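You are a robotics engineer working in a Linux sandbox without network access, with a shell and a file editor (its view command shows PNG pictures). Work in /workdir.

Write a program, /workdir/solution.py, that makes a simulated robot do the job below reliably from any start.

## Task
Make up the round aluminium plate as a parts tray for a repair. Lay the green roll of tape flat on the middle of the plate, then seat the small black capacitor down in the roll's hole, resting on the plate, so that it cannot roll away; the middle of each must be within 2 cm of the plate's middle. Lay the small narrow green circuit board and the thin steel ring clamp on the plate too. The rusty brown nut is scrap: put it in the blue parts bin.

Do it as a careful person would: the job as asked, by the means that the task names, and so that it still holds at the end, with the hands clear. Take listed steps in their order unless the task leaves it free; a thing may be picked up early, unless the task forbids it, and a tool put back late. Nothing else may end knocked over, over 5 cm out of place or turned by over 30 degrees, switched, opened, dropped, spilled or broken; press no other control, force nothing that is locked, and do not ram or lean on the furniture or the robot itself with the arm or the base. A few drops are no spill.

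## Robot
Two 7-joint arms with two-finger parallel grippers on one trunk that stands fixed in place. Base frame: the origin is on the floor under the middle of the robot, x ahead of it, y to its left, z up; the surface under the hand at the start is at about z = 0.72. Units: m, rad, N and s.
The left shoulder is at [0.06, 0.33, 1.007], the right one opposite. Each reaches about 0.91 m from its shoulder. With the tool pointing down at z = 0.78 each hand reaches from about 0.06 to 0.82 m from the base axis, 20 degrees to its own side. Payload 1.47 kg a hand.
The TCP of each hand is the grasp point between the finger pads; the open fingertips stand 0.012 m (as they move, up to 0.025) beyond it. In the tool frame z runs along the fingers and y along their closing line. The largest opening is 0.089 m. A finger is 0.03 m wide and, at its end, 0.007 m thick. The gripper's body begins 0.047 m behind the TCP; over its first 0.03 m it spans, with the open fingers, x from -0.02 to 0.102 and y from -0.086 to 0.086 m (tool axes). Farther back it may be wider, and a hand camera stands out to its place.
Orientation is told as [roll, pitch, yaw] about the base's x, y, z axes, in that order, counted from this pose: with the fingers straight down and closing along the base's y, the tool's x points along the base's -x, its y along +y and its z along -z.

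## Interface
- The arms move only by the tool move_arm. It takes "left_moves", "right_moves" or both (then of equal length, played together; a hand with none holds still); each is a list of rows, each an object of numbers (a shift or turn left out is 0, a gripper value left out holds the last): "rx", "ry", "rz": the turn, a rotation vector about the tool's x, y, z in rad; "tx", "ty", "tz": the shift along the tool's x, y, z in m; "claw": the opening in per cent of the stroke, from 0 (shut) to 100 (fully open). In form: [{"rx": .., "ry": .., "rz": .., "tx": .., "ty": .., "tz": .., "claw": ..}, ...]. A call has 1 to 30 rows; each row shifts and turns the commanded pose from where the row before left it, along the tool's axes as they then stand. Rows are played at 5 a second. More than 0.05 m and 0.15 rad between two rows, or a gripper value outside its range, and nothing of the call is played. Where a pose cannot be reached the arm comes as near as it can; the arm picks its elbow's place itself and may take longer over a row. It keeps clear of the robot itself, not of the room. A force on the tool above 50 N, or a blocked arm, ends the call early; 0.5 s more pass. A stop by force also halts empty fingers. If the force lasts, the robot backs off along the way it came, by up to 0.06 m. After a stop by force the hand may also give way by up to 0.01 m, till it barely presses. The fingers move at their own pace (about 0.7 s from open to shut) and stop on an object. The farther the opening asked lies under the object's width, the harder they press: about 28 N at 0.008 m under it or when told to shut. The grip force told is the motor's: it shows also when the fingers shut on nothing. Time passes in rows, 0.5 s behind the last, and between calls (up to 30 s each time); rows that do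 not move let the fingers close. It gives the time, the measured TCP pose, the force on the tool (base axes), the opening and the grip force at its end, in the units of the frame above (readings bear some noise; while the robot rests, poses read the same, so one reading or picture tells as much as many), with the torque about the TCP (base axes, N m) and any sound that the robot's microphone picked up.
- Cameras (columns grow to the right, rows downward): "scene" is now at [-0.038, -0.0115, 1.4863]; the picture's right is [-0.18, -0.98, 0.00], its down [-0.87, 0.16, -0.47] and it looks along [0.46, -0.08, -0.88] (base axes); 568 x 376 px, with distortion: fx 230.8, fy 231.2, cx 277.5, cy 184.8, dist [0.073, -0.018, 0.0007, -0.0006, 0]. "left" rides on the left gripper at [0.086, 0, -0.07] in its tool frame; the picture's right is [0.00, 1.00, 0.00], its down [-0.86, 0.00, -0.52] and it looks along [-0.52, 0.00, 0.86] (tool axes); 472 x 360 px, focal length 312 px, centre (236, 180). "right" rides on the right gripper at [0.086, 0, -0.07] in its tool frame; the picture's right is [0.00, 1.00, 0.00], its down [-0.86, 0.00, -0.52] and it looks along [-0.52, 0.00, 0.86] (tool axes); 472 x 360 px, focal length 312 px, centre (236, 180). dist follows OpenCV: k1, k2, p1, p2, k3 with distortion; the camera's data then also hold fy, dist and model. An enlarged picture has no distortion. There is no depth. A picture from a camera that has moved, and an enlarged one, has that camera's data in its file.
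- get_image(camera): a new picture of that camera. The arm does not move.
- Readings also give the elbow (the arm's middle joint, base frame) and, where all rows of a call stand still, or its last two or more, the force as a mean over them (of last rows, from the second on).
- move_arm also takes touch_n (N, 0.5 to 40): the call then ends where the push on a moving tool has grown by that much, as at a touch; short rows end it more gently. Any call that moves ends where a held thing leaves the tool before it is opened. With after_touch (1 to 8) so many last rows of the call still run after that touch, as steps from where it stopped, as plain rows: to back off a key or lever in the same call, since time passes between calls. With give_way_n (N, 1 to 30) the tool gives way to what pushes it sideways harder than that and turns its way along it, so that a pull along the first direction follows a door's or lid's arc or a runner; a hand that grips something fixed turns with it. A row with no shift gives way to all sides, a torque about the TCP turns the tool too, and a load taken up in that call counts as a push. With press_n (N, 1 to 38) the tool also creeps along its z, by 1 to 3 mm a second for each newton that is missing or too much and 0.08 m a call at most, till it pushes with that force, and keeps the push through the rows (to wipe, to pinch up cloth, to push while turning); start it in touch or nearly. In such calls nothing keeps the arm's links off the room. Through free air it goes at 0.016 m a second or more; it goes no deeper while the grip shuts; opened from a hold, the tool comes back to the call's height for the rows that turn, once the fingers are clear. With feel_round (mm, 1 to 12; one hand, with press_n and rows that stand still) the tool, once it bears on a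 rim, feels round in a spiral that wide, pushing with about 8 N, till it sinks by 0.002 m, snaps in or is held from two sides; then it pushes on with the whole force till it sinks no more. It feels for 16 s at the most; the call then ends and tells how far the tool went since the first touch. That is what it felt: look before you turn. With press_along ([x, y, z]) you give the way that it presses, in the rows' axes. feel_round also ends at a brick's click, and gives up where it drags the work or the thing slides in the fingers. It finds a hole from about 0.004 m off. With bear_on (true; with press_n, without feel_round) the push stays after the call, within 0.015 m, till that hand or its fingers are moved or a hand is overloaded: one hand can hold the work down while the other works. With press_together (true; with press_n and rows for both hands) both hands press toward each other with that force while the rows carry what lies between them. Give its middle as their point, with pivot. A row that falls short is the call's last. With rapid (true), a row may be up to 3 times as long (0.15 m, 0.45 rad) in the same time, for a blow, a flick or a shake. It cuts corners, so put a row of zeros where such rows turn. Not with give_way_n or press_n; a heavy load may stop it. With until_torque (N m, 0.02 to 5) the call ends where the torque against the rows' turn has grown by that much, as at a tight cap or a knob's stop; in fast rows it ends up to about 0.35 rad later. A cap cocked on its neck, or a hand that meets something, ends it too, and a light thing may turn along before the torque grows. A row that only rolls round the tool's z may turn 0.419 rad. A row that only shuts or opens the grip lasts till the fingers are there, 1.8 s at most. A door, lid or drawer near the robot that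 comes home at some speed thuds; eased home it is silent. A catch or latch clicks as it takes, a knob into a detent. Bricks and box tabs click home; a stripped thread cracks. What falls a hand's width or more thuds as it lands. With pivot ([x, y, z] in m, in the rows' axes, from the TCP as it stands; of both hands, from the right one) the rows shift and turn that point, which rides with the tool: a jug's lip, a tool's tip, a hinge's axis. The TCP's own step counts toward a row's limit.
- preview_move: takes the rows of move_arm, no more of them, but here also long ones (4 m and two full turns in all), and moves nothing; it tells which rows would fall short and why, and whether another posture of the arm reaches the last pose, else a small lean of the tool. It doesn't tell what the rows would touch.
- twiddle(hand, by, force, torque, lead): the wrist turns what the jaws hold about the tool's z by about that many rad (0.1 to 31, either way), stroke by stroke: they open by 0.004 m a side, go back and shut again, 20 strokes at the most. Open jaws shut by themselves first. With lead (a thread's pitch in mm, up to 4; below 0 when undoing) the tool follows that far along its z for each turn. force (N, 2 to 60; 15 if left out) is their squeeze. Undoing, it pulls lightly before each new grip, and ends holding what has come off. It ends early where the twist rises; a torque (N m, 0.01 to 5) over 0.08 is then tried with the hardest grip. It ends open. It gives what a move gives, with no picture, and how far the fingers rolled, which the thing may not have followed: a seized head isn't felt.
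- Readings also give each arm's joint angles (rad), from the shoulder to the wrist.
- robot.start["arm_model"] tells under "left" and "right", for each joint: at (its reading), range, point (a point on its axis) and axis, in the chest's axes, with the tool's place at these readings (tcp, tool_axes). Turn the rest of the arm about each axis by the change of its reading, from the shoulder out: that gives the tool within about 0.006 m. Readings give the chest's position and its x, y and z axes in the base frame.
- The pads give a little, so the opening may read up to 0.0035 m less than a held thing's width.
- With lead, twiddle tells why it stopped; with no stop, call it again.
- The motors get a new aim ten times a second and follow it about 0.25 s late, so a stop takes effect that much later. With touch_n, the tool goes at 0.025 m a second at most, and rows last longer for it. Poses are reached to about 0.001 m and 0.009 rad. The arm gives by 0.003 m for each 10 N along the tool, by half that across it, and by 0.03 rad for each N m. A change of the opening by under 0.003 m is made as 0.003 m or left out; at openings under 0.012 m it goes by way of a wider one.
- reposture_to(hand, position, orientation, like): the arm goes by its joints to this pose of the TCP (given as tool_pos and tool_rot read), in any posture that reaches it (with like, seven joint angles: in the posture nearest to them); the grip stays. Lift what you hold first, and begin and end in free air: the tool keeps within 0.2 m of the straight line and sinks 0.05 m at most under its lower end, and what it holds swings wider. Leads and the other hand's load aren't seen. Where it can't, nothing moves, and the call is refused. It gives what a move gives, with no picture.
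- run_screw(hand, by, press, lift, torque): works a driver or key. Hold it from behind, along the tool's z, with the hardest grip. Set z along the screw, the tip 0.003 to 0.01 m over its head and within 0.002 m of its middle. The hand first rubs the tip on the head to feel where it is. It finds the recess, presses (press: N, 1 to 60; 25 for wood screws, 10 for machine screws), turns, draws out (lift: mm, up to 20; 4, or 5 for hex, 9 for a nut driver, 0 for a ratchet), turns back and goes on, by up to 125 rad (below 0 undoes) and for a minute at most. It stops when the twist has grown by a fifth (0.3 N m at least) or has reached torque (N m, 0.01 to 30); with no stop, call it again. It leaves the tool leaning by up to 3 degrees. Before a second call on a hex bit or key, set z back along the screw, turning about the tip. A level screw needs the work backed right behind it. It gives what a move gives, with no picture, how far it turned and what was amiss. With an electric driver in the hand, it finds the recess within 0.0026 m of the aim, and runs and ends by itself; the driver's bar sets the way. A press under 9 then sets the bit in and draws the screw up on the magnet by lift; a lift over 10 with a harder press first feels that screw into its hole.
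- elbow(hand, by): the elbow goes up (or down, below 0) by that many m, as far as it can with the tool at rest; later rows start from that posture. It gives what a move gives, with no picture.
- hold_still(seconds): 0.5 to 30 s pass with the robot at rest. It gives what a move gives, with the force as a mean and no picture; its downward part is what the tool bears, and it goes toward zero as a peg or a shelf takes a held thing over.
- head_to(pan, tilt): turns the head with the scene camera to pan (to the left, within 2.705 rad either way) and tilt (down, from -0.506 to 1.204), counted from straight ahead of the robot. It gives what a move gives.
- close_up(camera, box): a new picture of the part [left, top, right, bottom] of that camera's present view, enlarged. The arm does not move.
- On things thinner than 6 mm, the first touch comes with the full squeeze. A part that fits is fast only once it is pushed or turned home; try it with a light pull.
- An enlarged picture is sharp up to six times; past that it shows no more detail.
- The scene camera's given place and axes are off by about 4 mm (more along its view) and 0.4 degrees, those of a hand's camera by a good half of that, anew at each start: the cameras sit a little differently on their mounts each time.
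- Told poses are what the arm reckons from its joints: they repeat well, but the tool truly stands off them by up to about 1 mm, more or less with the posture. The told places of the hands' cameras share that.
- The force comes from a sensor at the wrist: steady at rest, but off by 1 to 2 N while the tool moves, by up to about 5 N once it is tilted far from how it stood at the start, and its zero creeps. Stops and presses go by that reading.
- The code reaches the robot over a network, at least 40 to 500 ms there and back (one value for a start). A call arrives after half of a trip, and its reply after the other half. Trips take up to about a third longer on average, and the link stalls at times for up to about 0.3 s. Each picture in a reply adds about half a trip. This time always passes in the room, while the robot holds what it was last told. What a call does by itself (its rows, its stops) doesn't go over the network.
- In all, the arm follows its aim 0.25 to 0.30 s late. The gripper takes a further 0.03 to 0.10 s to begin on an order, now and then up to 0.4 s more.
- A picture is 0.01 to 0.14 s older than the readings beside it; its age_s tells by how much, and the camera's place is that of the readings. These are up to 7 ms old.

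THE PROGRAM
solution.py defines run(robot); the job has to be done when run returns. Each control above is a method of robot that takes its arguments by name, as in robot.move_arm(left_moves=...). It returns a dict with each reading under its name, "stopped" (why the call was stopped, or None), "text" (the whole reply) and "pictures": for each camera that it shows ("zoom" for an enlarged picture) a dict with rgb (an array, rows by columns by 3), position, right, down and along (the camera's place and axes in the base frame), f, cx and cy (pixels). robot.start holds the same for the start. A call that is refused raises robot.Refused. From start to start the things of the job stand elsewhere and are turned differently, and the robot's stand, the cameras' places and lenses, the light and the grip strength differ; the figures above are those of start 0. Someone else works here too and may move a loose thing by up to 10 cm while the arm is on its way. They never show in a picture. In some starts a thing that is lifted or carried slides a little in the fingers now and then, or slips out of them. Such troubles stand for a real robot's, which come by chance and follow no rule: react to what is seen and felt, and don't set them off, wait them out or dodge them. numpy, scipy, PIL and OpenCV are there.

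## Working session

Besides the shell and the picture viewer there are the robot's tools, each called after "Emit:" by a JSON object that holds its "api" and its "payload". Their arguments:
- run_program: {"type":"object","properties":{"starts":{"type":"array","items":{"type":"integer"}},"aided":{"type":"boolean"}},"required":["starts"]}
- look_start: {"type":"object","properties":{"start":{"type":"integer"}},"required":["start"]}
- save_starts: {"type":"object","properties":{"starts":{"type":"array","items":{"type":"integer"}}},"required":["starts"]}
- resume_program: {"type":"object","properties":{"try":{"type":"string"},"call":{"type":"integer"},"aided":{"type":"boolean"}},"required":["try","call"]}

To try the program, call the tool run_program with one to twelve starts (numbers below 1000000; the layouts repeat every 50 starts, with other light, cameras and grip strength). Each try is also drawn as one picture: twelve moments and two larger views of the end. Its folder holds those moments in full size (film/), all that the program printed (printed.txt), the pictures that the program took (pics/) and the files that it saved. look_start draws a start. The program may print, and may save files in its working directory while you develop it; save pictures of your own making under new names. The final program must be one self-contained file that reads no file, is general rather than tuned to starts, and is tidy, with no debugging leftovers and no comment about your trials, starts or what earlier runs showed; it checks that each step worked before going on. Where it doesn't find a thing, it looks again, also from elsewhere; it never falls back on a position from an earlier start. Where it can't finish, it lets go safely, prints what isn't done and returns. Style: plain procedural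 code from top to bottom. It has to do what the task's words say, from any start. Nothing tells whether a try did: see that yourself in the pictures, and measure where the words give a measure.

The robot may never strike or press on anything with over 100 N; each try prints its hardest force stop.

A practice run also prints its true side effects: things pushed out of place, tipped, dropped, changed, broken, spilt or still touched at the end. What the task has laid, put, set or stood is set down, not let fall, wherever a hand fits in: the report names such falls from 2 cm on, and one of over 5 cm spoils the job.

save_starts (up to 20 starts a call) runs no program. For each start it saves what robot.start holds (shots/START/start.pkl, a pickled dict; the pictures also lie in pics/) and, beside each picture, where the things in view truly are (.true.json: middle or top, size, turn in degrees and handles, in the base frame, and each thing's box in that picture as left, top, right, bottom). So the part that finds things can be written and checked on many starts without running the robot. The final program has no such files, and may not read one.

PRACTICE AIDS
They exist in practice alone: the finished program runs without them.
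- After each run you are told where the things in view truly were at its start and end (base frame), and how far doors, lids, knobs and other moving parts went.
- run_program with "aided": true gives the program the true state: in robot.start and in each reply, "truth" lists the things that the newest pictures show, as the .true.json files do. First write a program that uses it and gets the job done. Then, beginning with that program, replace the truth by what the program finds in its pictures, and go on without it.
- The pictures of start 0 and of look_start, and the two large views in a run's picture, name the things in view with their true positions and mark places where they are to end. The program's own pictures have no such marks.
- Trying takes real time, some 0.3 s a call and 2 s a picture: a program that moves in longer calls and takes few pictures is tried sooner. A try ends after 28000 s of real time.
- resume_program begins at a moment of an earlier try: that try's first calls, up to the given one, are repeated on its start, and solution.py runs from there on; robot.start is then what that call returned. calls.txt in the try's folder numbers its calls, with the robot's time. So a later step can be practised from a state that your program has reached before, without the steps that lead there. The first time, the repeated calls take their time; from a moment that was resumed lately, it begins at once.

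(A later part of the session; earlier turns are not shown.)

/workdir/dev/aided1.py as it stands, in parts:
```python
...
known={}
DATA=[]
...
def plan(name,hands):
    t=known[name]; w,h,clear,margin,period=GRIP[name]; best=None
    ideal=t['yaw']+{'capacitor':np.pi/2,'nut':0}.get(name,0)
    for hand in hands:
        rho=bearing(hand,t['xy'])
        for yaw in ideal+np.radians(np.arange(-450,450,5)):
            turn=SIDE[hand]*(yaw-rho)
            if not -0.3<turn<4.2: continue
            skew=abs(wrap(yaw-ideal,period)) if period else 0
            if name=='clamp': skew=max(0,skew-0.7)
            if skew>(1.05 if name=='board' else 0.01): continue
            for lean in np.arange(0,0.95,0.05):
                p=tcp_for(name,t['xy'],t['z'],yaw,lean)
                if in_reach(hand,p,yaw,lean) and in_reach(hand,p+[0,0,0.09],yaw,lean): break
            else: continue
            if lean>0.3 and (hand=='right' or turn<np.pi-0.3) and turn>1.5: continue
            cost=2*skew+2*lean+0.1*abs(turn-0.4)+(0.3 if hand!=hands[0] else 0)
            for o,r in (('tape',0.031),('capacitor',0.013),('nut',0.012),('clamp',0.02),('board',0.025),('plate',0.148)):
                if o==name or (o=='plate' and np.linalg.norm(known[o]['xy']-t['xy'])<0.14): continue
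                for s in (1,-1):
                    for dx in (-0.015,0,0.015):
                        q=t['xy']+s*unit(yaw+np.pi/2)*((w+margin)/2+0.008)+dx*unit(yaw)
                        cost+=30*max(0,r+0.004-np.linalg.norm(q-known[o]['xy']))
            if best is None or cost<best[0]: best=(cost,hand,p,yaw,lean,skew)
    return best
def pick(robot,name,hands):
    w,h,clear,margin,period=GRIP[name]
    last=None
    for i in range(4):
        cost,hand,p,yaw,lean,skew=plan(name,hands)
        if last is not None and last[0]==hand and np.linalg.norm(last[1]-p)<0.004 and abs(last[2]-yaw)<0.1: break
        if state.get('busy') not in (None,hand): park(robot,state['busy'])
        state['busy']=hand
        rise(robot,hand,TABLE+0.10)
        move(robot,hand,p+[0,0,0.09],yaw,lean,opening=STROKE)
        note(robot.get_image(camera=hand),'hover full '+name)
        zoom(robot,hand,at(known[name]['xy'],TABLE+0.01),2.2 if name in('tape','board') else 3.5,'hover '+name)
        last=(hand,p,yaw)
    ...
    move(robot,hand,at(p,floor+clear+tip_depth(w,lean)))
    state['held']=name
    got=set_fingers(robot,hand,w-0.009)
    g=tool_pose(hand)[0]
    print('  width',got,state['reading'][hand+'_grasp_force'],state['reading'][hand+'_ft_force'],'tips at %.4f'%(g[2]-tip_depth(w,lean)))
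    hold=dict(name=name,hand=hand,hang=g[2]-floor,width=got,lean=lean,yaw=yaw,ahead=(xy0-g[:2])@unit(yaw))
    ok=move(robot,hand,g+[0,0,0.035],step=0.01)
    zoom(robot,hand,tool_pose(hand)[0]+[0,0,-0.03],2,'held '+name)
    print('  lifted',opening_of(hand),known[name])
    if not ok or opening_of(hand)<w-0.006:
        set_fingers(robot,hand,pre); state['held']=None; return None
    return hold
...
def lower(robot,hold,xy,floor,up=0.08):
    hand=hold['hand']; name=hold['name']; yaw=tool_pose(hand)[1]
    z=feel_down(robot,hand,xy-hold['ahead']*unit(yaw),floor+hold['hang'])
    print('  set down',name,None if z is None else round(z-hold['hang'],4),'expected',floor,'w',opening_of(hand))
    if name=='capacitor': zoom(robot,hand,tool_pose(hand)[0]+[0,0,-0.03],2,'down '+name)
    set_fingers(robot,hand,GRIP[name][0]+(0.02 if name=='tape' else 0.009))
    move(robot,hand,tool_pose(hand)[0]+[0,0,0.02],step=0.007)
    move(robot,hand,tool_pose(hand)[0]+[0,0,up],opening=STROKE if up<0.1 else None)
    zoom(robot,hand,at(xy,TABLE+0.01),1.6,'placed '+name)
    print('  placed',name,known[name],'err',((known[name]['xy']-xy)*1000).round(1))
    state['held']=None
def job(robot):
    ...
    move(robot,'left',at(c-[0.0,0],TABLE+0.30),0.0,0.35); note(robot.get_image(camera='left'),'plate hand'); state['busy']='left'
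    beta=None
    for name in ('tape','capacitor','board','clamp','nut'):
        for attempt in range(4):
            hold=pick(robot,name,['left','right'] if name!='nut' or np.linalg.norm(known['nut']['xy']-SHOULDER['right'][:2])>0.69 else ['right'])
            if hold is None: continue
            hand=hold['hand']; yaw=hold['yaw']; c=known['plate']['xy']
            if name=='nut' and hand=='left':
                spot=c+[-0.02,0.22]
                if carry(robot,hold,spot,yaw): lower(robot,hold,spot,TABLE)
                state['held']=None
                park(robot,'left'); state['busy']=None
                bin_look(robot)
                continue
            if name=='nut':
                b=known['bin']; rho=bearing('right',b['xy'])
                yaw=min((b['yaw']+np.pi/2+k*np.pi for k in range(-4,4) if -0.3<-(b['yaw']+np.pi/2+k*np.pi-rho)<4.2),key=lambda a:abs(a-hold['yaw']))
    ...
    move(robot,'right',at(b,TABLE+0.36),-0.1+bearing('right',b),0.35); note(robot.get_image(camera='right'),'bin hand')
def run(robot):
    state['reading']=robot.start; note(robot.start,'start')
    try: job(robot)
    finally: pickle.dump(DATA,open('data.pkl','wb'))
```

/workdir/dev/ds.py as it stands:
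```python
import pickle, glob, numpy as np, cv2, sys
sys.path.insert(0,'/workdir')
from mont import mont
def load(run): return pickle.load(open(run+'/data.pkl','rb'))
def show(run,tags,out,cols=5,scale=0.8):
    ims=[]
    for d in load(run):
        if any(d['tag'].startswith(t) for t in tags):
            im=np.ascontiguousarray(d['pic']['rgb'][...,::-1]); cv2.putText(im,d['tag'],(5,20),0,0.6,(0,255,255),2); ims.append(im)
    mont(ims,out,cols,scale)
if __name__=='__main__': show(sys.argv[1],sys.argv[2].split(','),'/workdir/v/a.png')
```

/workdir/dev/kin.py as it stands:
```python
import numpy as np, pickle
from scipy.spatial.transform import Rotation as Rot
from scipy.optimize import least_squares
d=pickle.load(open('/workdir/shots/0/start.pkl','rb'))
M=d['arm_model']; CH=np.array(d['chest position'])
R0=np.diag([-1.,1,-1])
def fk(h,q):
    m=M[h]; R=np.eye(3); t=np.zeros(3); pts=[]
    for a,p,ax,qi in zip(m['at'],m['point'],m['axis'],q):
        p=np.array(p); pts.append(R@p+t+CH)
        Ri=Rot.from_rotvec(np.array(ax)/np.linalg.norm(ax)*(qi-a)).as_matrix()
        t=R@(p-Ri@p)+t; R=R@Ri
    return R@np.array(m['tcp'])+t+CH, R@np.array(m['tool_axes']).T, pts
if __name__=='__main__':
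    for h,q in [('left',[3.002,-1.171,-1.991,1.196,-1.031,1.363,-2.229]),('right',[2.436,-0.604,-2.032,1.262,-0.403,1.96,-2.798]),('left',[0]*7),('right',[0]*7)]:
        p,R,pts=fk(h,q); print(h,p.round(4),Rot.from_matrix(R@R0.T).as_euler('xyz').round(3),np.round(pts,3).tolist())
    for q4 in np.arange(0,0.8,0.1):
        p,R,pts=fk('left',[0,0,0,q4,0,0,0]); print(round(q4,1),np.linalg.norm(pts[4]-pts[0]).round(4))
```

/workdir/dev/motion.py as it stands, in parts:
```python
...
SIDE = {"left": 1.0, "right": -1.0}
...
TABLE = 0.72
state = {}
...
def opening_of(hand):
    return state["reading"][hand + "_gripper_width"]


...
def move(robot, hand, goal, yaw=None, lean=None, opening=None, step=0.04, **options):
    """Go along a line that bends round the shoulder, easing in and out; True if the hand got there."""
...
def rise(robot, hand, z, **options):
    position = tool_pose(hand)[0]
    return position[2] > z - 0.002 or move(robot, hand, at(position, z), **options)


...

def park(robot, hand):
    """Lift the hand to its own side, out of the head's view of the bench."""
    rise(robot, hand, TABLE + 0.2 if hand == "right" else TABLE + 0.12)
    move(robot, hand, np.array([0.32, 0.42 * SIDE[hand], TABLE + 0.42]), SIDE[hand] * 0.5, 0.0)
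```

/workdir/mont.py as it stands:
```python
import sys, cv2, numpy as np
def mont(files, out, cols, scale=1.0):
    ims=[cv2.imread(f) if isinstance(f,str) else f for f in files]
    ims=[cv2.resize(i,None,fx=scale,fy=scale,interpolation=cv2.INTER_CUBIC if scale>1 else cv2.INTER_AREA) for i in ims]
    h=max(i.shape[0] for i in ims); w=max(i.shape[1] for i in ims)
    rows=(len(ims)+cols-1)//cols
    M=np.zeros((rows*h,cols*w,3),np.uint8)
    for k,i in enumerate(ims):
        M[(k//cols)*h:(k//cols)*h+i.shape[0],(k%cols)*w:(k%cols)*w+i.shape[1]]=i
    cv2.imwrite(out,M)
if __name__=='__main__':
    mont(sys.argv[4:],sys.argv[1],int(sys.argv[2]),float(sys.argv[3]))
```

View /workdir/v/a.png

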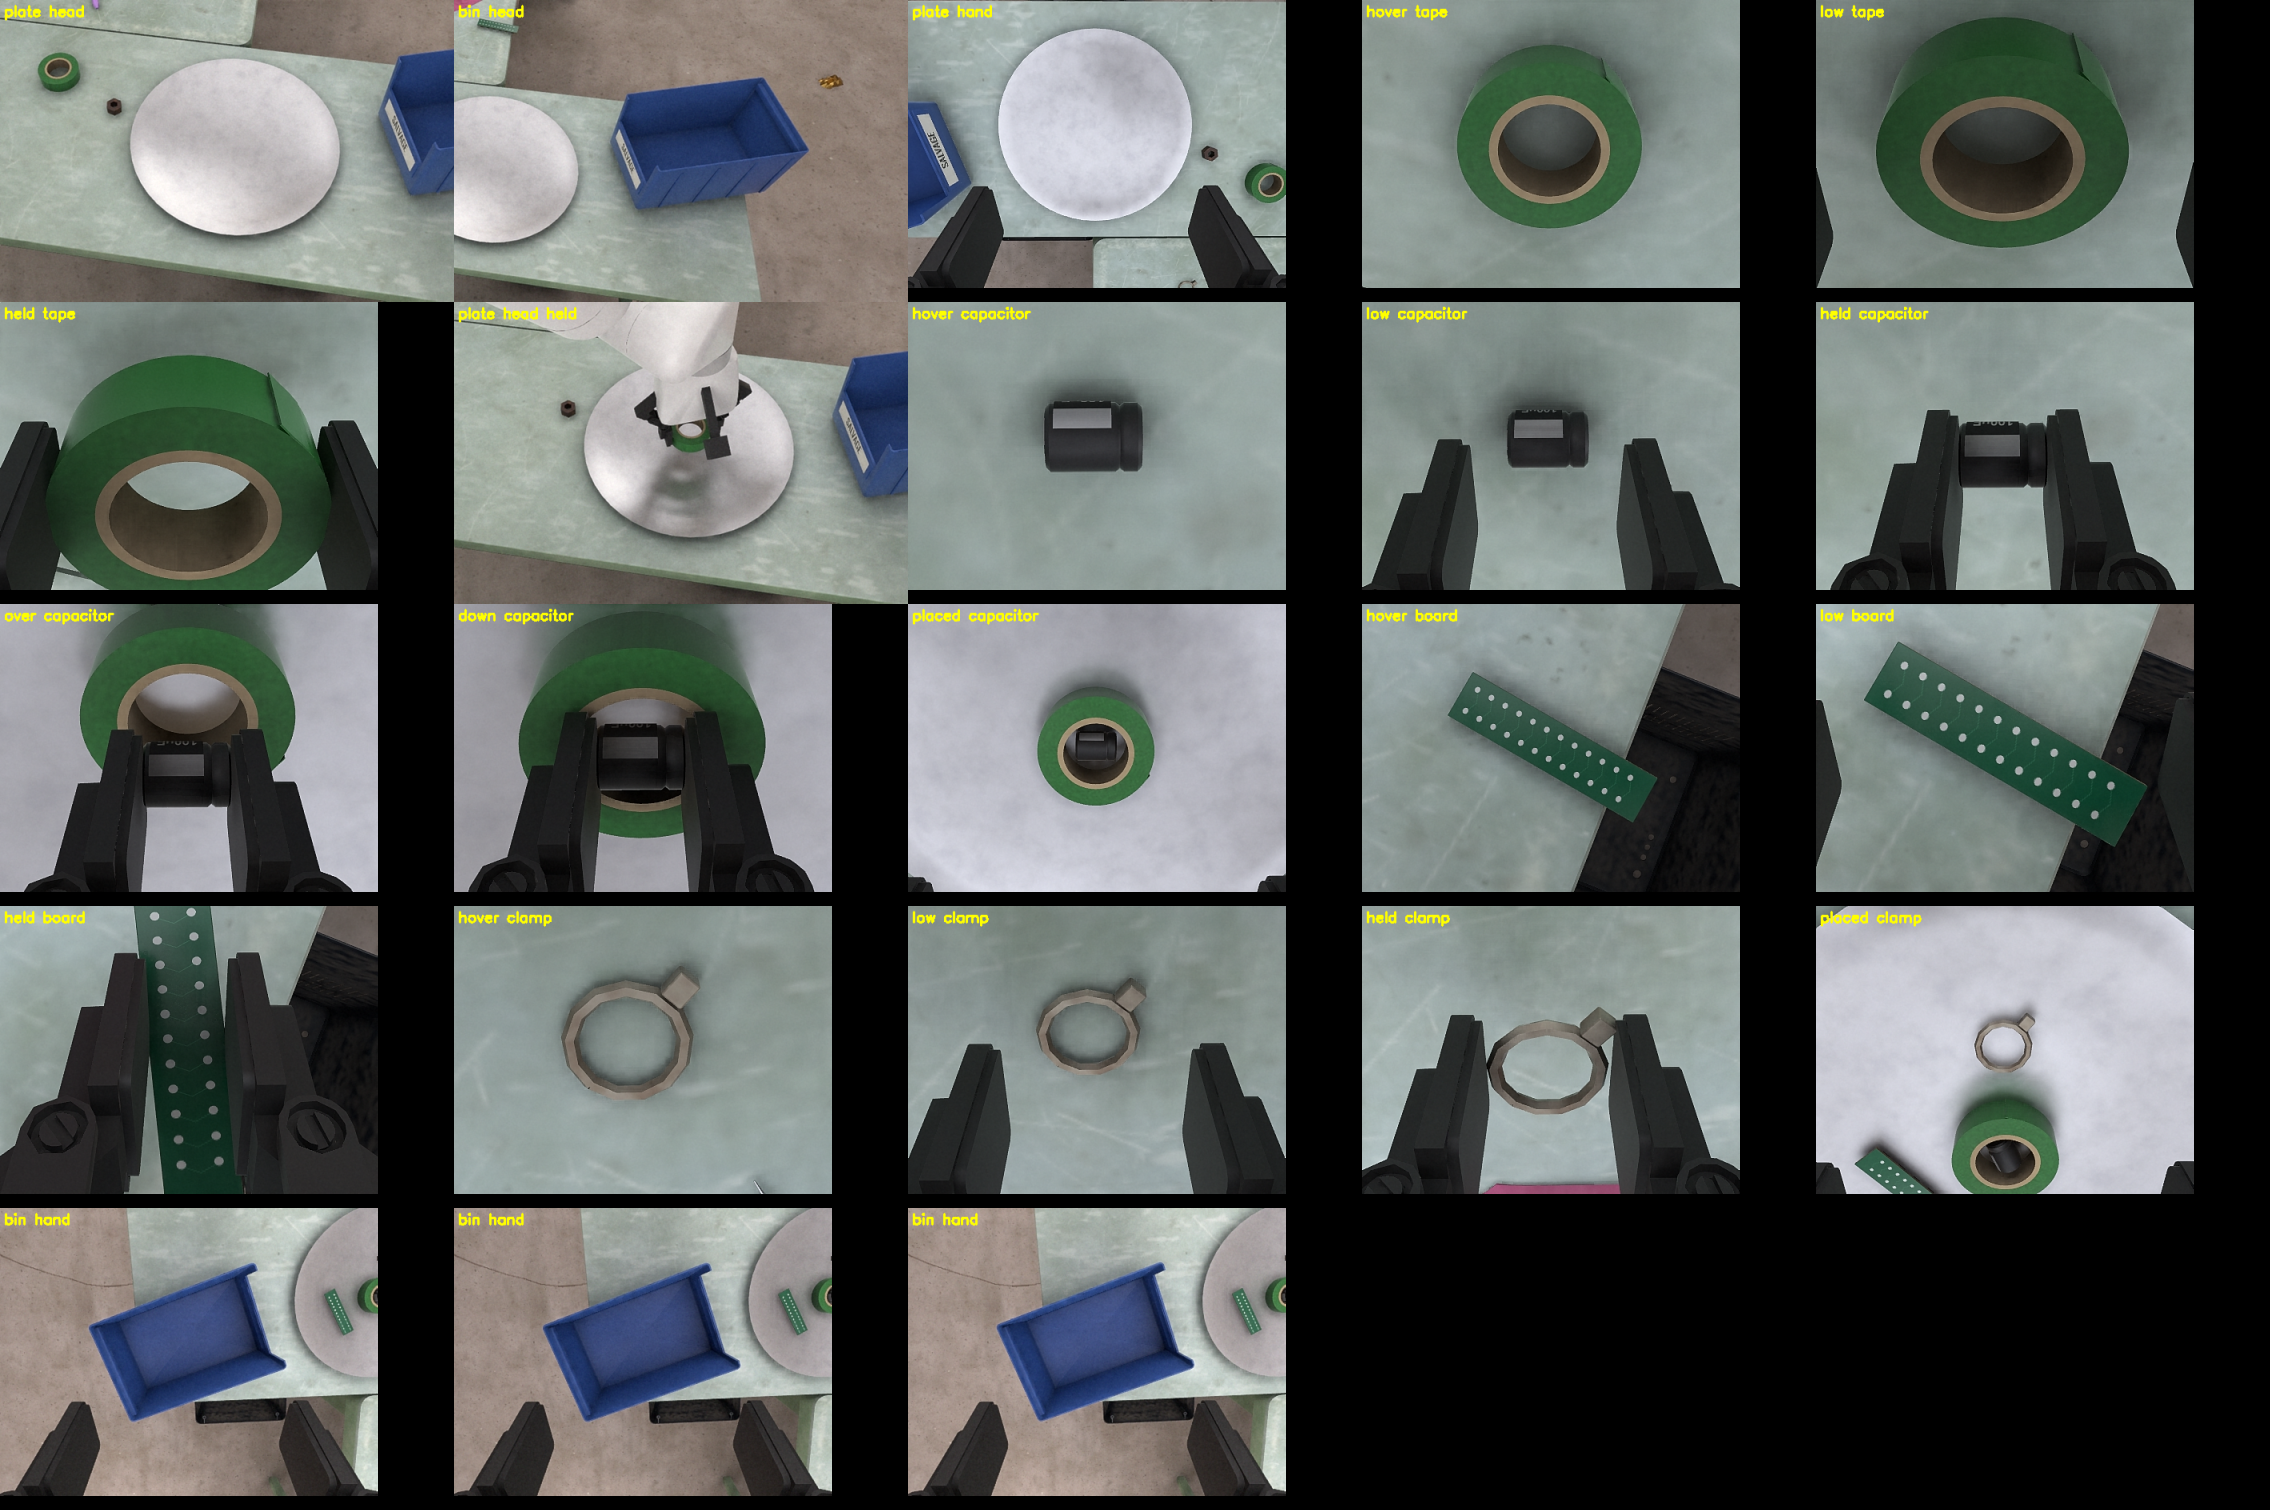

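```bash
cd /workdir; df -h . | tail -1; python3 - <<'E'
s=open('dev/motion.py').read()
s=s[:s.index('def park(')]+'''def park(robot, hand):
    """Lift the hand to its own side, out of the head's view of the bench, with the elbow up."""
    rise(robot, hand, TABLE + 0.2 if hand == "right" else TABLE + 0.12)
    position, yaw = np.array([0.44, 0.42 * SIDE[hand], TABLE + 0.42]), SIDE[hand] * 0.7
    move(robot, hand, position, yaw, 0.0)
    joints = state["reading"][hand + "_joint angles"]
    if abs(joints[0]) > 1.2:
        try:
            state["reading"] = robot.reposture_to(hand=hand, position=position.tolist(), orientation=[0.0, 0.0, yaw],
                                                  like=[-0.24, -0.2, 0.0, 1.8, 0.0, 1.5, -2.6])
            print('   reposture',hand,joints,state["reading"][hand + "_joint angles"],state['reading']['stopped'])  #DBG
        except robot.Refused as e:
            print('   refused',e)  #DBG
            pass
'''
open('dev/motion.py','w').write(s)
s=open('dev/aided1.py').read()
s=s.replace("if name=='clamp': skew=max(0,skew-0.7)","if name=='clamp': skew=0.3*max(0,skew-0.5)")
s=s.replace("if skew>(1.05 if name=='board' else 0.01): continue","if skew>(1.05 if name in('board','clamp') else 0.01): continue")
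s=s.replace("spot=c+[-0.02,0.22]","spot=np.array([c[0]-0.05,min(c[1]+0.22,0.23)])")
s=s.replace("    last=None\n","    last=None\n    if state.get('busy') and abs(state['reading'][state['busy']+'_joint angles'][0])>2: park(robot,state['busy'])\n")
s=s.replace("""    print('  lifted',opening_of(hand),known[name])""","""    if opening_of(hand)<w-0.003: print('  lifted',opening_of(hand),known[name])""")
s=s.replace("""    print('  placed',name,known[name],'err',((known[name]['xy']-xy)*1000).round(1))""","""    print('  err',((known[name]['xy']-xy)*1000).round(1),known[name]['z'],known[name]['tilt'])""")
s=s.replace("def run(robot):\n","import builtins\nLOG=[]\ndef print(*a): LOG.append(' '.join(map(str,a)))\ndef run(robot):\n")
s=s.replace("finally: pickle.dump(DATA,open('data.pkl','wb'))","finally: pickle.dump(DATA,open('data.pkl','wb')); open('log.txt','w').write('\\n'.join(LOG)+'\\n')")
open('dev/aided1.py','w').write(s)
E
cat dev/motion.py dev/aided1.py > solution.py
cat > /tmp/t.py <<'E'
import sys; sys.path.insert(0,'/workdir/dev')
from kin import *
for h,s in (('left',1),('right',-1)):
    Rt=Rot.from_euler('z',0.7*s).as_matrix()@R0
    def f(q):
        p,R,_=fk(h,q); return np.r_[p-[0.44,0.42*s,1.14],Rot.from_matrix(R.T@Rt).as_rotvec(),0.1*q[2]]
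    print(least_squares(f,[-0.24,-0.2,0,1.8,0,1.5,-2.6]).x.round(2))
E
python3 /tmp/t.py
```

```text
/dev/vda        252G  1.8G   80G   3% /
[-0.23 -0.27  0.    1.82 -0.    1.59 -2.67]
[-0.23 -0.27  0.    1.82 -0.    1.59 -2.67]
```

Emit:
{"api": "run_program", "payload": {"starts": [31,1,2,3,4,5,10,14], "aided": true}}

```text
start 31: the program ran to its end; ended at 164 s after 128 calls; force stops 0; side effects: none; picture: runs/008_start31/film.png
truly, at the start (base frame, m): insulating tape middle [0.468, 0.226, 0.729], turned -2.0 degrees; aluminium plate middle [0.46, -0.02, 0.729], turned -90.0 degrees; small black capacitor middle [0.521, 0.388, 0.728], turned 62.0 degrees; green circuit board middle [0.649, 0.099, 0.723], turned -101.0 degrees; steel neck clamp middle [0.816, 0.127, 0.722], turned -83.0 degrees; rusty nut middle [0.594, 0.48, 0.726], turned 79.0 degrees; salvage bin middle [0.376, -0.325, 0.782], turned -149.0 degrees
truly, at the end (base frame, m): insulating tape middle [0.461, -0.02, 0.731], turned -5.0 degrees; aluminium plate middle [0.46, -0.02, 0.729], turned -90.0 degrees; small black capacitor middle [0.461, -0.016, 0.73], turned 56.0 degrees; green circuit board middle [0.392, -0.007, 0.725], turned -101.0 degrees; steel neck clamp middle [0.52, -0.049, 0.724], turned -77.0 degrees; rusty nut middle [0.395, -0.355, 0.73], turned 1.0 degrees; salvage bin middle [0.376, -0.325, 0.783], turned -149.0 degrees
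truly, parts that move: pliers handle turns from 0 (shut) to 32 (open) degrees: 0.1 at the start, 0.1 to 0.1 on the way, 0.1 at the end

start 1: the program ran to its end; ended at 160 s after 134 calls; force stops 0; side effects: none; picture: runs/008_start1/film.png
truly, at the start (base frame, m): insulating tape middle [0.274, 0.247, 0.729], turned -19.0 degrees; aluminium plate middle [0.41, -0.02, 0.729], turned -90.0 degrees; small black capacitor middle [0.513, 0.211, 0.728], turned 66.0 degrees; green circuit board middle [0.617, 0.024, 0.723], turned -151.0 degrees; steel neck clamp middle [0.587, 0.173, 0.722], turned -22.0 degrees; rusty nut middle [0.419, 0.381, 0.726], turned 27.0 degrees; salvage bin middle [0.388, -0.331, 0.782], turned -106.0 degrees
truly, at the end (base frame, m): insulating tape middle [0.41, -0.021, 0.731], turned -19.0 degrees; aluminium plate middle [0.41, -0.02, 0.729], turned -90.0 degrees; small black capacitor middle [0.409, -0.021, 0.73], turned 80.0 degrees; green circuit board middle [0.376, 0.041, 0.725], turned -151.0 degrees; steel neck clamp middle [0.475, -0.015, 0.724], turned -22.0 degrees; rusty nut middle [0.422, -0.34, 0.73], turned -16.0 degrees; salvage bin middle [0.388, -0.331, 0.783], turned -106.0 degrees
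truly, parts that move: pliers handle turns from 0 (shut) to 32 (open) degrees: 0.1 at the start, 0.1 to 0.1 on the way, 0.1 at the end

start 2: the program ran to its end; ended at 158 s after 110 calls; force stops 0; side effects: none; picture: runs/008_start2/film.png
truly, at the start (base frame, m): insulating tape middle [0.377, 0.203, 0.729], turned 107.0 degrees; aluminium plate middle [0.452, -0.009, 0.729], turned 0.0 degrees; small black capacitor middle [0.491, 0.344, 0.728], turned -32.0 degrees; green circuit board middle [0.723, 0.096, 0.723], turned 71.0 degrees; steel neck clamp middle [0.704, 0.187, 0.722], turned -145.0 degrees; rusty nut middle [0.446, 0.203, 0.726], turned -141.0 degrees; salvage bin middle [0.326, -0.349, 0.782], turned 55.0 degrees
truly, at the end (base frame, m): insulating tape middle [0.452, -0.009, 0.731], turned 107.0 degrees; aluminium plate middle [0.452, -0.009, 0.729], turned 0.0 degrees; small black capacitor middle [0.455, -0.012, 0.73], turned -31.0 degrees; green circuit board middle [0.386, 0.013, 0.725], turned 71.0 degrees; steel neck clamp middle [0.517, 0.004, 0.724], turned -145.0 degrees; rusty nut middle [0.355, -0.368, 0.73], turned 145.0 degrees; salvage bin middle [0.326, -0.349, 0.783], turned 55.0 degrees
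truly, parts that move: pliers handle turns from 0 (shut) to 32 (open) degrees: 0.1 at the start, 0.1 to 0.1 on the way, 0.1 at the end

start 3: the program ran to its end; ended at 217 s after 128 calls; force stops 0; side effects: none; picture: runs/008_start3/film.png
truly, at the start (base frame, m): insulating tape middle [0.451, 0.237, 0.729], turned 92.0 degrees; aluminium plate middle [0.48, -0.064, 0.729], turned 86.0 degrees; small black capacitor middle [0.298, 0.159, 0.728], turned 27.0 degrees; green circuit board middle [0.766, 0.049, 0.723], turned -69.0 degrees; steel neck clamp middle [0.569, 0.22, 0.722], turned -103.0 degrees; rusty nut middle [0.423, 0.373, 0.726], turned 88.0 degrees; salvage bin middle [0.43, -0.398, 0.782], turned -165.0 degrees
truly, at the end (base frame, m): insulating tape middle [0.482, -0.063, 0.731], turned 91.0 degrees; aluminium plate middle [0.48, -0.064, 0.729], turned 86.0 degrees; small black capacitor middle [0.482, -0.064, 0.73], turned 27.0 degrees; green circuit board middle [0.432, -0.114, 0.725], turned -45.0 degrees; steel neck clamp middle [0.52, -0.01, 0.724], turned -104.0 degrees; rusty nut middle [0.44, -0.431, 0.73], turned -15.0 degrees; salvage bin middle [0.43, -0.398, 0.783], turned -165.0 degrees
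truly, parts that move: pliers handle turns from 0 (shut) to 32 (open) degrees: 0.1 at the start, 0.1 to 0.1 on the way, 0.1 at the end

start 4: the program ran to its end; ended at 182 s after 133 calls; force stops 0; side effects: none; picture: runs/008_start4/film.png
truly, at the start (base frame, m): insulating tape middle [0.262, 0.374, 0.729], turned -121.0 degrees; aluminium plate middle [0.411, -0.002, 0.729], turned 2.0 degrees; small black capacitor middle [0.498, 0.19, 0.728], turned 134.0 degrees; green circuit board middle [0.684, -0.008, 0.723], turned -18.0 degrees; steel neck clamp middle [0.423, 0.262, 0.722], turned -111.0 degrees; rusty nut middle [0.6, 0.105, 0.726], turned -163.0 degrees; salvage bin middle [0.318, -0.39, 0.782], turned 159.0 degrees
truly, at the end (base frame, m): insulating tape middle [0.412, -0.001, 0.731], turned -121.0 degrees; aluminium plate middle [0.411, -0.002, 0.729], turned 2.0 degrees; small black capacitor middle [0.412, -0.001, 0.73], turned 135.0 degrees; green circuit board middle [0.433, 0.065, 0.725], turned -17.0 degrees; steel neck clamp middle [0.362, -0.045, 0.724], turned -111.0 degrees; rusty nut middle [0.306, -0.423, 0.73], turned 69.0 degrees; salvage bin middle [0.318, -0.39, 0.783], turned 159.0 degrees; television front frame middle [0.717, 0.449, 0.884], turned -71.0 degrees
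truly, parts that move: pliers handle turns from 0 (shut) to 32 (open) degrees: 0.1 at the start, 0.1 to 0.1 on the way, 0.1 at the end

start 5: the program ran to its end; ended at 186 s after 111 calls; force stops 0; side effects: none; picture: runs/008_start5/film.png
truly, at the start (base frame, m): insulating tape middle [0.313, 0.293, 0.729], turned 29.0 degrees; aluminium plate middle [0.336, -0.078, 0.729], turned -6.0 degrees; small black capacitor middle [0.418, 0.331, 0.728], turned 160.0 degrees; green circuit board middle [0.687, 0.091, 0.723], turned -32.0 degrees; steel neck clamp middle [0.402, 0.181, 0.722], turned -29.0 degrees; rusty nut middle [0.426, 0.127, 0.726], turned 110.0 degrees; salvage bin middle [0.527, -0.396, 0.782], turned 6.0 degrees; television front frame middle [0.717, 0.449, 0.884], turned -71.0 degrees; purple toothbrush middle [0.727, 0.225, 0.728], turned 24.0 degrees
truly, at the end (base frame, m): insulating tape middle [0.337, -0.078, 0.731], turned 29.0 degrees; aluminium plate middle [0.336, -0.078, 0.729], turned -6.0 degrees; small black capacitor middle [0.336, -0.078, 0.73], turned 160.0 degrees; green circuit board middle [0.373, -0.02, 0.725], turned -32.0 degrees; steel neck clamp middle [0.27, -0.072, 0.724], turned -28.0 degrees; rusty nut middle [0.531, -0.429, 0.73], turned -24.0 degrees; salvage bin middle [0.527, -0.396, 0.783], turned 6.0 degrees; television front frame middle [0.717, 0.449, 0.884], turned -71.0 degrees
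truly, parts that move: pliers handle turns from 0 (shut) to 32 (open) degrees: 0.1 at the start, 0.1 to 0.1 on the way, 0.1 at the end

start 10: the program ran to its end; ended at 169 s after 126 calls; force stops 0; side effects: none; picture: runs/008_start10/film.png
truly, at the start (base frame, m): insulating tape middle [0.422, 0.247, 0.729], turned -78.0 degrees; aluminium plate middle [0.41, -0.12, 0.729], turned -90.0 degrees; small black capacitor middle [0.419, 0.316, 0.728], turned -132.0 degrees; green circuit board middle [0.696, -0.037, 0.723], turned -81.0 degrees; steel neck clamp middle [0.614, -0.08, 0.722], turned 51.0 degrees; rusty nut middle [0.5, 0.058, 0.726], turned -180.0 degrees; salvage bin middle [0.476, -0.427, 0.782], turned -133.0 degrees
truly, at the end (base frame, m): insulating tape middle [0.411, -0.12, 0.731], turned -78.0 degrees; aluminium plate middle [0.41, -0.12, 0.729], turned -90.0 degrees; small black capacitor middle [0.41, -0.121, 0.73], turned -130.0 degrees; green circuit board middle [0.48, -0.108, 0.725], turned -81.0 degrees; steel neck clamp middle [0.352, -0.15, 0.724], turned 51.0 degrees; rusty nut middle [0.502, -0.451, 0.73], turned 137.0 degrees; salvage bin middle [0.476, -0.427, 0.783], turned -133.0 degrees; television front frame middle [0.717, 0.399, 0.884], turned -71.0 degrees
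truly, parts that move: pliers handle turns from 0 (shut) to 32 (open) degrees: 0.1 at the start, 0.1 to 0.1 on the way, 0.1 at the end

start 14: the program ran to its end; ended at 188 s after 112 calls; force stops 0; side effects: none; picture: runs/008_start14/film.png
truly, at the start (base frame, m): insulating tape middle [0.308, 0.203, 0.729], turned -167.0 degrees; aluminium plate middle [0.41, -0.07, 0.729], turned -90.0 degrees; small black capacitor middle [0.383, 0.265, 0.728], turned -163.0 degrees; green circuit board middle [0.612, -0.031, 0.723], turned 41.0 degrees; steel neck clamp middle [0.397, 0.123, 0.722], turned 7.0 degrees; rusty nut middle [0.335, 0.287, 0.726], turned -55.0 degrees; salvage bin middle [0.45, -0.372, 0.782], turned 146.0 degrees
truly, at the end (base frame, m): insulating tape middle [0.411, -0.07, 0.731], turned -167.0 degrees; aluminium plate middle [0.41, -0.07, 0.729], turned -90.0 degrees; small black capacitor middle [0.41, -0.071, 0.73], turned -163.0 degrees; green circuit board middle [0.364, -0.019, 0.725], turned 41.0 degrees; steel neck clamp middle [0.475, -0.081, 0.724], turned 6.0 degrees; rusty nut middle [0.431, -0.4, 0.73], turned 116.0 degrees; salvage bin middle [0.45, -0.372, 0.783], turned 146.0 degrees; television front frame middle [0.717, 0.449, 0.884], turned -71.0 degrees
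truly, parts that move: pliers handle turns from 0 (shut) to 32 (open) degrees: 0.1 at the start, 0.1 to 0.1 on the way, 0.1 at the end
```

```bash
cd /workdir; grep -E "moved|MOVE|FEEL|LOST|lifted|refused|reposture|lean 0\.[1-9]" runs/008_*/log.txt | cut -c6-260; grep -A3 "^clamp" runs/008_start31/log.txt
```

```text
008_start1/log.txt:   !! moved capacitor [0.513 0.211] [0.558 0.138] low capacitor tcp [0.5135 0.2121 0.7721] [ 0.4404 -0.42    1.1395]
008_start10/log.txt:   !! moved tape [0.422 0.247] [0.362 0.245] low tape tcp [0.4223 0.2473 0.7617] [ 0.4395 -0.4199  1.1404]
008_start10/log.txt:   !! moved tape [0.362 0.245] [0.339 0.244] hover full tape tcp [0.3618 0.2448 0.8333] [ 0.4396 -0.4199  1.1405]
008_start10/log.txt:   MOVE left [ 0.411 -0.12   0.868] 2.42 0.0 got [ 0.4119 -0.1201  0.8379] 2.42 0.0 None [3.063, -1.274, -1.621, 1.686, -1.281, 1.491, 0.862]
008_start10/log.txt:   reposture left [1.991, -1.384, -0.639, 1.674, -1.138, 2.44, -1.614] [-0.201, -0.267, -0.024, 1.822, -0.009, 1.587, -2.663] None
008_start10/log.txt:   reposture right [1.902, 0.412, -2.381, 1.812, 0.283, 1.632, -2.943] [-0.199, -0.264, -0.028, 1.815, -0.009, 1.593, -2.662] None
008_start14/log.txt:   reposture left [1.236, -0.682, -0.944, 1.778, -0.548, 1.773, -2.145] [-0.199, -0.269, -0.028, 1.822, -0.009, 1.587, -2.67] None
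008_start14/log.txt:   reposture right [1.232, -0.674, -0.949, 1.777, -0.545, 1.773, -2.159] [-0.213, -0.265, -0.019, 1.82, -0.002, 1.587, -2.676] None
008_start3/log.txt:board left yaw 2.37 lean 0.25 skew 0.44 cost 1.61 floor 0.7200946678699243 xyerr [-0.3 -0.3] [0.489, 1.215, -0.284, 0.866, 0.457, 0.883, -0.613]
008_start31/log.txt:clamp left yaw 2.65 lean 0.40 skew 0.14 cost 1.33 floor 0.7204844417368479 xyerr [-0.8 -0.6] [0.431, 1.225, -0.363, 0.93, 0.637, 0.684, -0.555]
008_start4/log.txt:   reposture left [1.208, -0.667, -0.944, 1.787, -0.529, 1.756, -2.166] [-0.213, -0.265, -0.017, 1.817, -0.002, 1.59, -2.674] None
008_start4/log.txt:   reposture right [1.314, -0.754, -0.956, 1.77, -0.606, 1.815, -2.091] [-0.202, -0.269, -0.024, 1.826, -0.007, 1.583, -2.665] None
008_start5/log.txt:   reposture left [-1.759, -0.744, 0.944, 1.78, 0.599, 1.805, 3.033] [-0.208, -0.269, -0.021, 1.824, -0.003, 1.585, -2.672] None
clamp left yaw 2.65 lean 0.40 skew 0.14 cost 1.33 floor 0.7204844417368479 xyerr [-0.8 -0.6] [0.431, 1.225, -0.363, 0.93, 0.637, 0.684, -0.555]
  width 0.0312 24.0 [-0.1, -0.1, 0.3] tips at 0.7212
  set down clamp 0.7224 expected 0.722 w 0.0312
  err [1.7 2. ] 0.722 0
```

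```bash
cd /workdir
cat > /tmp/st.py <<'E'
import sys; sys.path.insert(0,'/workdir/dev')
from ds import *
N={'tape':'insulating tape','capacitor':'small black capacitor','board':'green circuit board','clamp':'steel neck clamp','nut':'rusty nut','plate':'aluminium plate','bin':'salvage bin'}
def project(pic,P):
    d=np.asarray(P)-pic['position']; z=d@pic['along']
    return np.stack([pic['cx']+pic['f']*(d@pic['right'])/z,pic['cy']+pic['f']*(d@pic['down'])/z],-1)
def samp(pic,c,r,z):
    a=np.linspace(0,6.28,60); uv=project(pic,np.c_[c[0]+r*np.cos(a),c[1]+r*np.sin(a),np.full(60,z)]).round().astype(int)
    H,W=pic['rgb'].shape[:2]; uv=uv[(uv[:,0]>=0)&(uv[:,0]<W)&(uv[:,1]>=0)&(uv[:,1]<H)]
    return np.median(cv2.blur(pic['rgb'].astype(np.float32),(5,5))[uv[:,1],uv[:,0]],0)
def f(c): c=c+6; return '%3d %+.2f %+.2f'%(c[1]-6,np.log(c[0]/c[1]),np.log(c[2]/c[1]))
print('run        table | tape | board | nut | cap | plate(hand) | plate(head) | table(head)')
for run in sorted(glob.glob('/workdir/runs/00[678]_*')):
    D=load(run); out=[]
    def g(tag,name,r,z):
        for d in D:
            if d['tag']==tag:
                t=[t for t in d['truth'] if t['name']==N[name]]
                if t: return f(samp(d['pic'],t[0]['centre'],r,z))
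        return '-'
    print(run[-7:],' | '.join([g('hover capacitor','capacitor',0.03,.72),g('hover tape','tape',0.025,.739),g('hover board','board',0.002,.727),g('hover nut','nut',0.007,.732),g('hover capacitor','capacitor',0.003,.733),g('placed tape','tape',0.06,.722),g('plate head','plate',0.1,.725),g('plate head','plate',0.175,.72)]))
E
python3 /tmp/st.py; python3 - <<'E'
import sys; sys.path.insert(0,'/workdir/dev')
from ds import *
ims=[]
for run in sorted(glob.glob('/workdir/runs/00[678]_*')):
    D=load(run)
    for tag in ('hover capacitor','hover clamp','placed clamp','placed capacitor'):
        d=[d for d in D if d['tag']==tag]
        if d: ims.append(cv2.resize(d[0]['pic']['rgb'][60:300,116:356,::-1],(150,150),interpolation=cv2.INTER_AREA))
        else: ims.append(np.zeros((150,150,3),np.uint8))
mont(ims,'/workdir/v/a.png',12)
E
```

```text
run        table | tape | board | nut | cap | plate(hand) | plate(head) | table(head)
_start0 153 -0.12 -0.01 |  90 -0.60 -0.43 | 105 -0.33 -0.08 |  59 +0.16 -0.00 |  52 -0.05 +0.07 | 215 -0.03 +0.08 | 214 -0.06 +0.08 | 185 -0.13 +0.02
start12 147 -0.02 -0.04 |  97 -0.48 -0.46 |  90 -0.27 -0.14 |  49 +0.23 -0.04 |  46 +0.06 +0.03 | 174 +0.04 +0.04 | 203 -0.05 +0.07 | 177 -0.13 +0.02
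start16 171 -0.11 +0.00 |  99 -0.59 -0.43 |  71 -0.85 -0.24 |  50 +0.17 -0.00 |  51 -0.03 +0.11 | 216 -0.04 +0.08 | 207 -0.03 +0.08 | 175 -0.10 +0.03
start19 185 -0.11 -0.02 | 115 -0.56 -0.43 |  97 -0.59 -0.19 |  66 +0.14 -0.02 |  63 -0.05 +0.07 | 239 -0.03 +0.05 | 209 -0.03 +0.05 | 183 -0.10 -0.02
start31 170 -0.09 +0.01 | 112 -0.53 -0.41 | 100 -0.47 -0.13 | - |  63 -0.02 +0.09 | 198 -0.01 +0.06 | 219 -0.04 +0.06 | 189 -0.10 +0.01
start33 160 -0.09 -0.03 |  94 -0.52 -0.43 |  74 -0.67 -0.24 |  55 +0.19 -0.04 |  50 -0.00 +0.05 | 229 -0.01 +0.05 | 200 +0.02 +0.01 | 177 -0.06 -0.05
_start9 202 -0.10 -0.03 | 136 -0.54 -0.43 | 114 -0.48 -0.16 |  74 +0.16 -0.03 |  66 -0.03 +0.05 | 254 +0.00 +0.00 | 215 -0.04 +0.06 | 184 -0.11 +0.00
_start1 190 -0.11 +0.00 | 121 -0.55 -0.40 | 128 -0.35 -0.08 |  73 +0.14 +0.00 |  64 -0.04 +0.08 | 218 -0.04 +0.07 | 183 -0.06 +0.08 | 156 -0.14 +0.03
start10 158 -0.10 -0.01 | 105 -0.56 -0.43 |  80 -0.56 -0.21 |  60 +0.19 -0.02 |  45 -0.03 +0.06 | 212 -0.03 +0.05 | 157 -0.05 +0.05 | 132 -0.13 -0.00
start14 168 -0.11 +0.00 | 112 -0.55 -0.41 | 105 -0.36 -0.08 |  46 +0.15 -0.00 |  47 -0.03 +0.08 | 198 -0.03 +0.07 | 214 -0.03 +0.06 | 180 -0.10 -0.01
_start2 166 -0.11 +0.04 | 114 -0.53 -0.35 |  98 -0.40 -0.06 |  63 +0.12 +0.06 |  50 -0.06 +0.11 | 214 -0.03 +0.09 | 231 -0.05 +0.08 | 186 -0.11 +0.04
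_start3 155 -0.09 -0.05 |  98 -0.56 -0.48 |  75 -1.04 -0.32 |  58 +0.17 -0.06 |  49 -0.02 +0.04 | 217 -0.02 +0.02 | 197 -0.00 +0.09 | 175 -0.08 +0.02
start31 170 -0.09 +0.00 | 112 -0.55 -0.42 |  99 -0.46 -0.13 |  58 +0.17 +0.00 |  62 -0.02 +0.08 | 198 -0.00 +0.06 | 218 -0.03 +0.07 | 187 -0.10 +0.02
_start4 198 -0.11 +0.03 | 120 -0.56 -0.37 | 123 -0.35 -0.11 |  72 +0.15 +0.03 |  66 -0.04 +0.11 | 242 -0.03 +0.04 | 216 -0.02 +0.06 | 186 -0.09 +0.01
_start5 155 -0.15 -0.04 | 100 -0.58 -0.44 |  99 -0.46 -0.14 |  62 +0.15 -0.02 |  50 -0.08 +0.03 | 238 -0.07 +0.03 | 211 -0.04 +0.07 | 173 -0.11 +0.00
```

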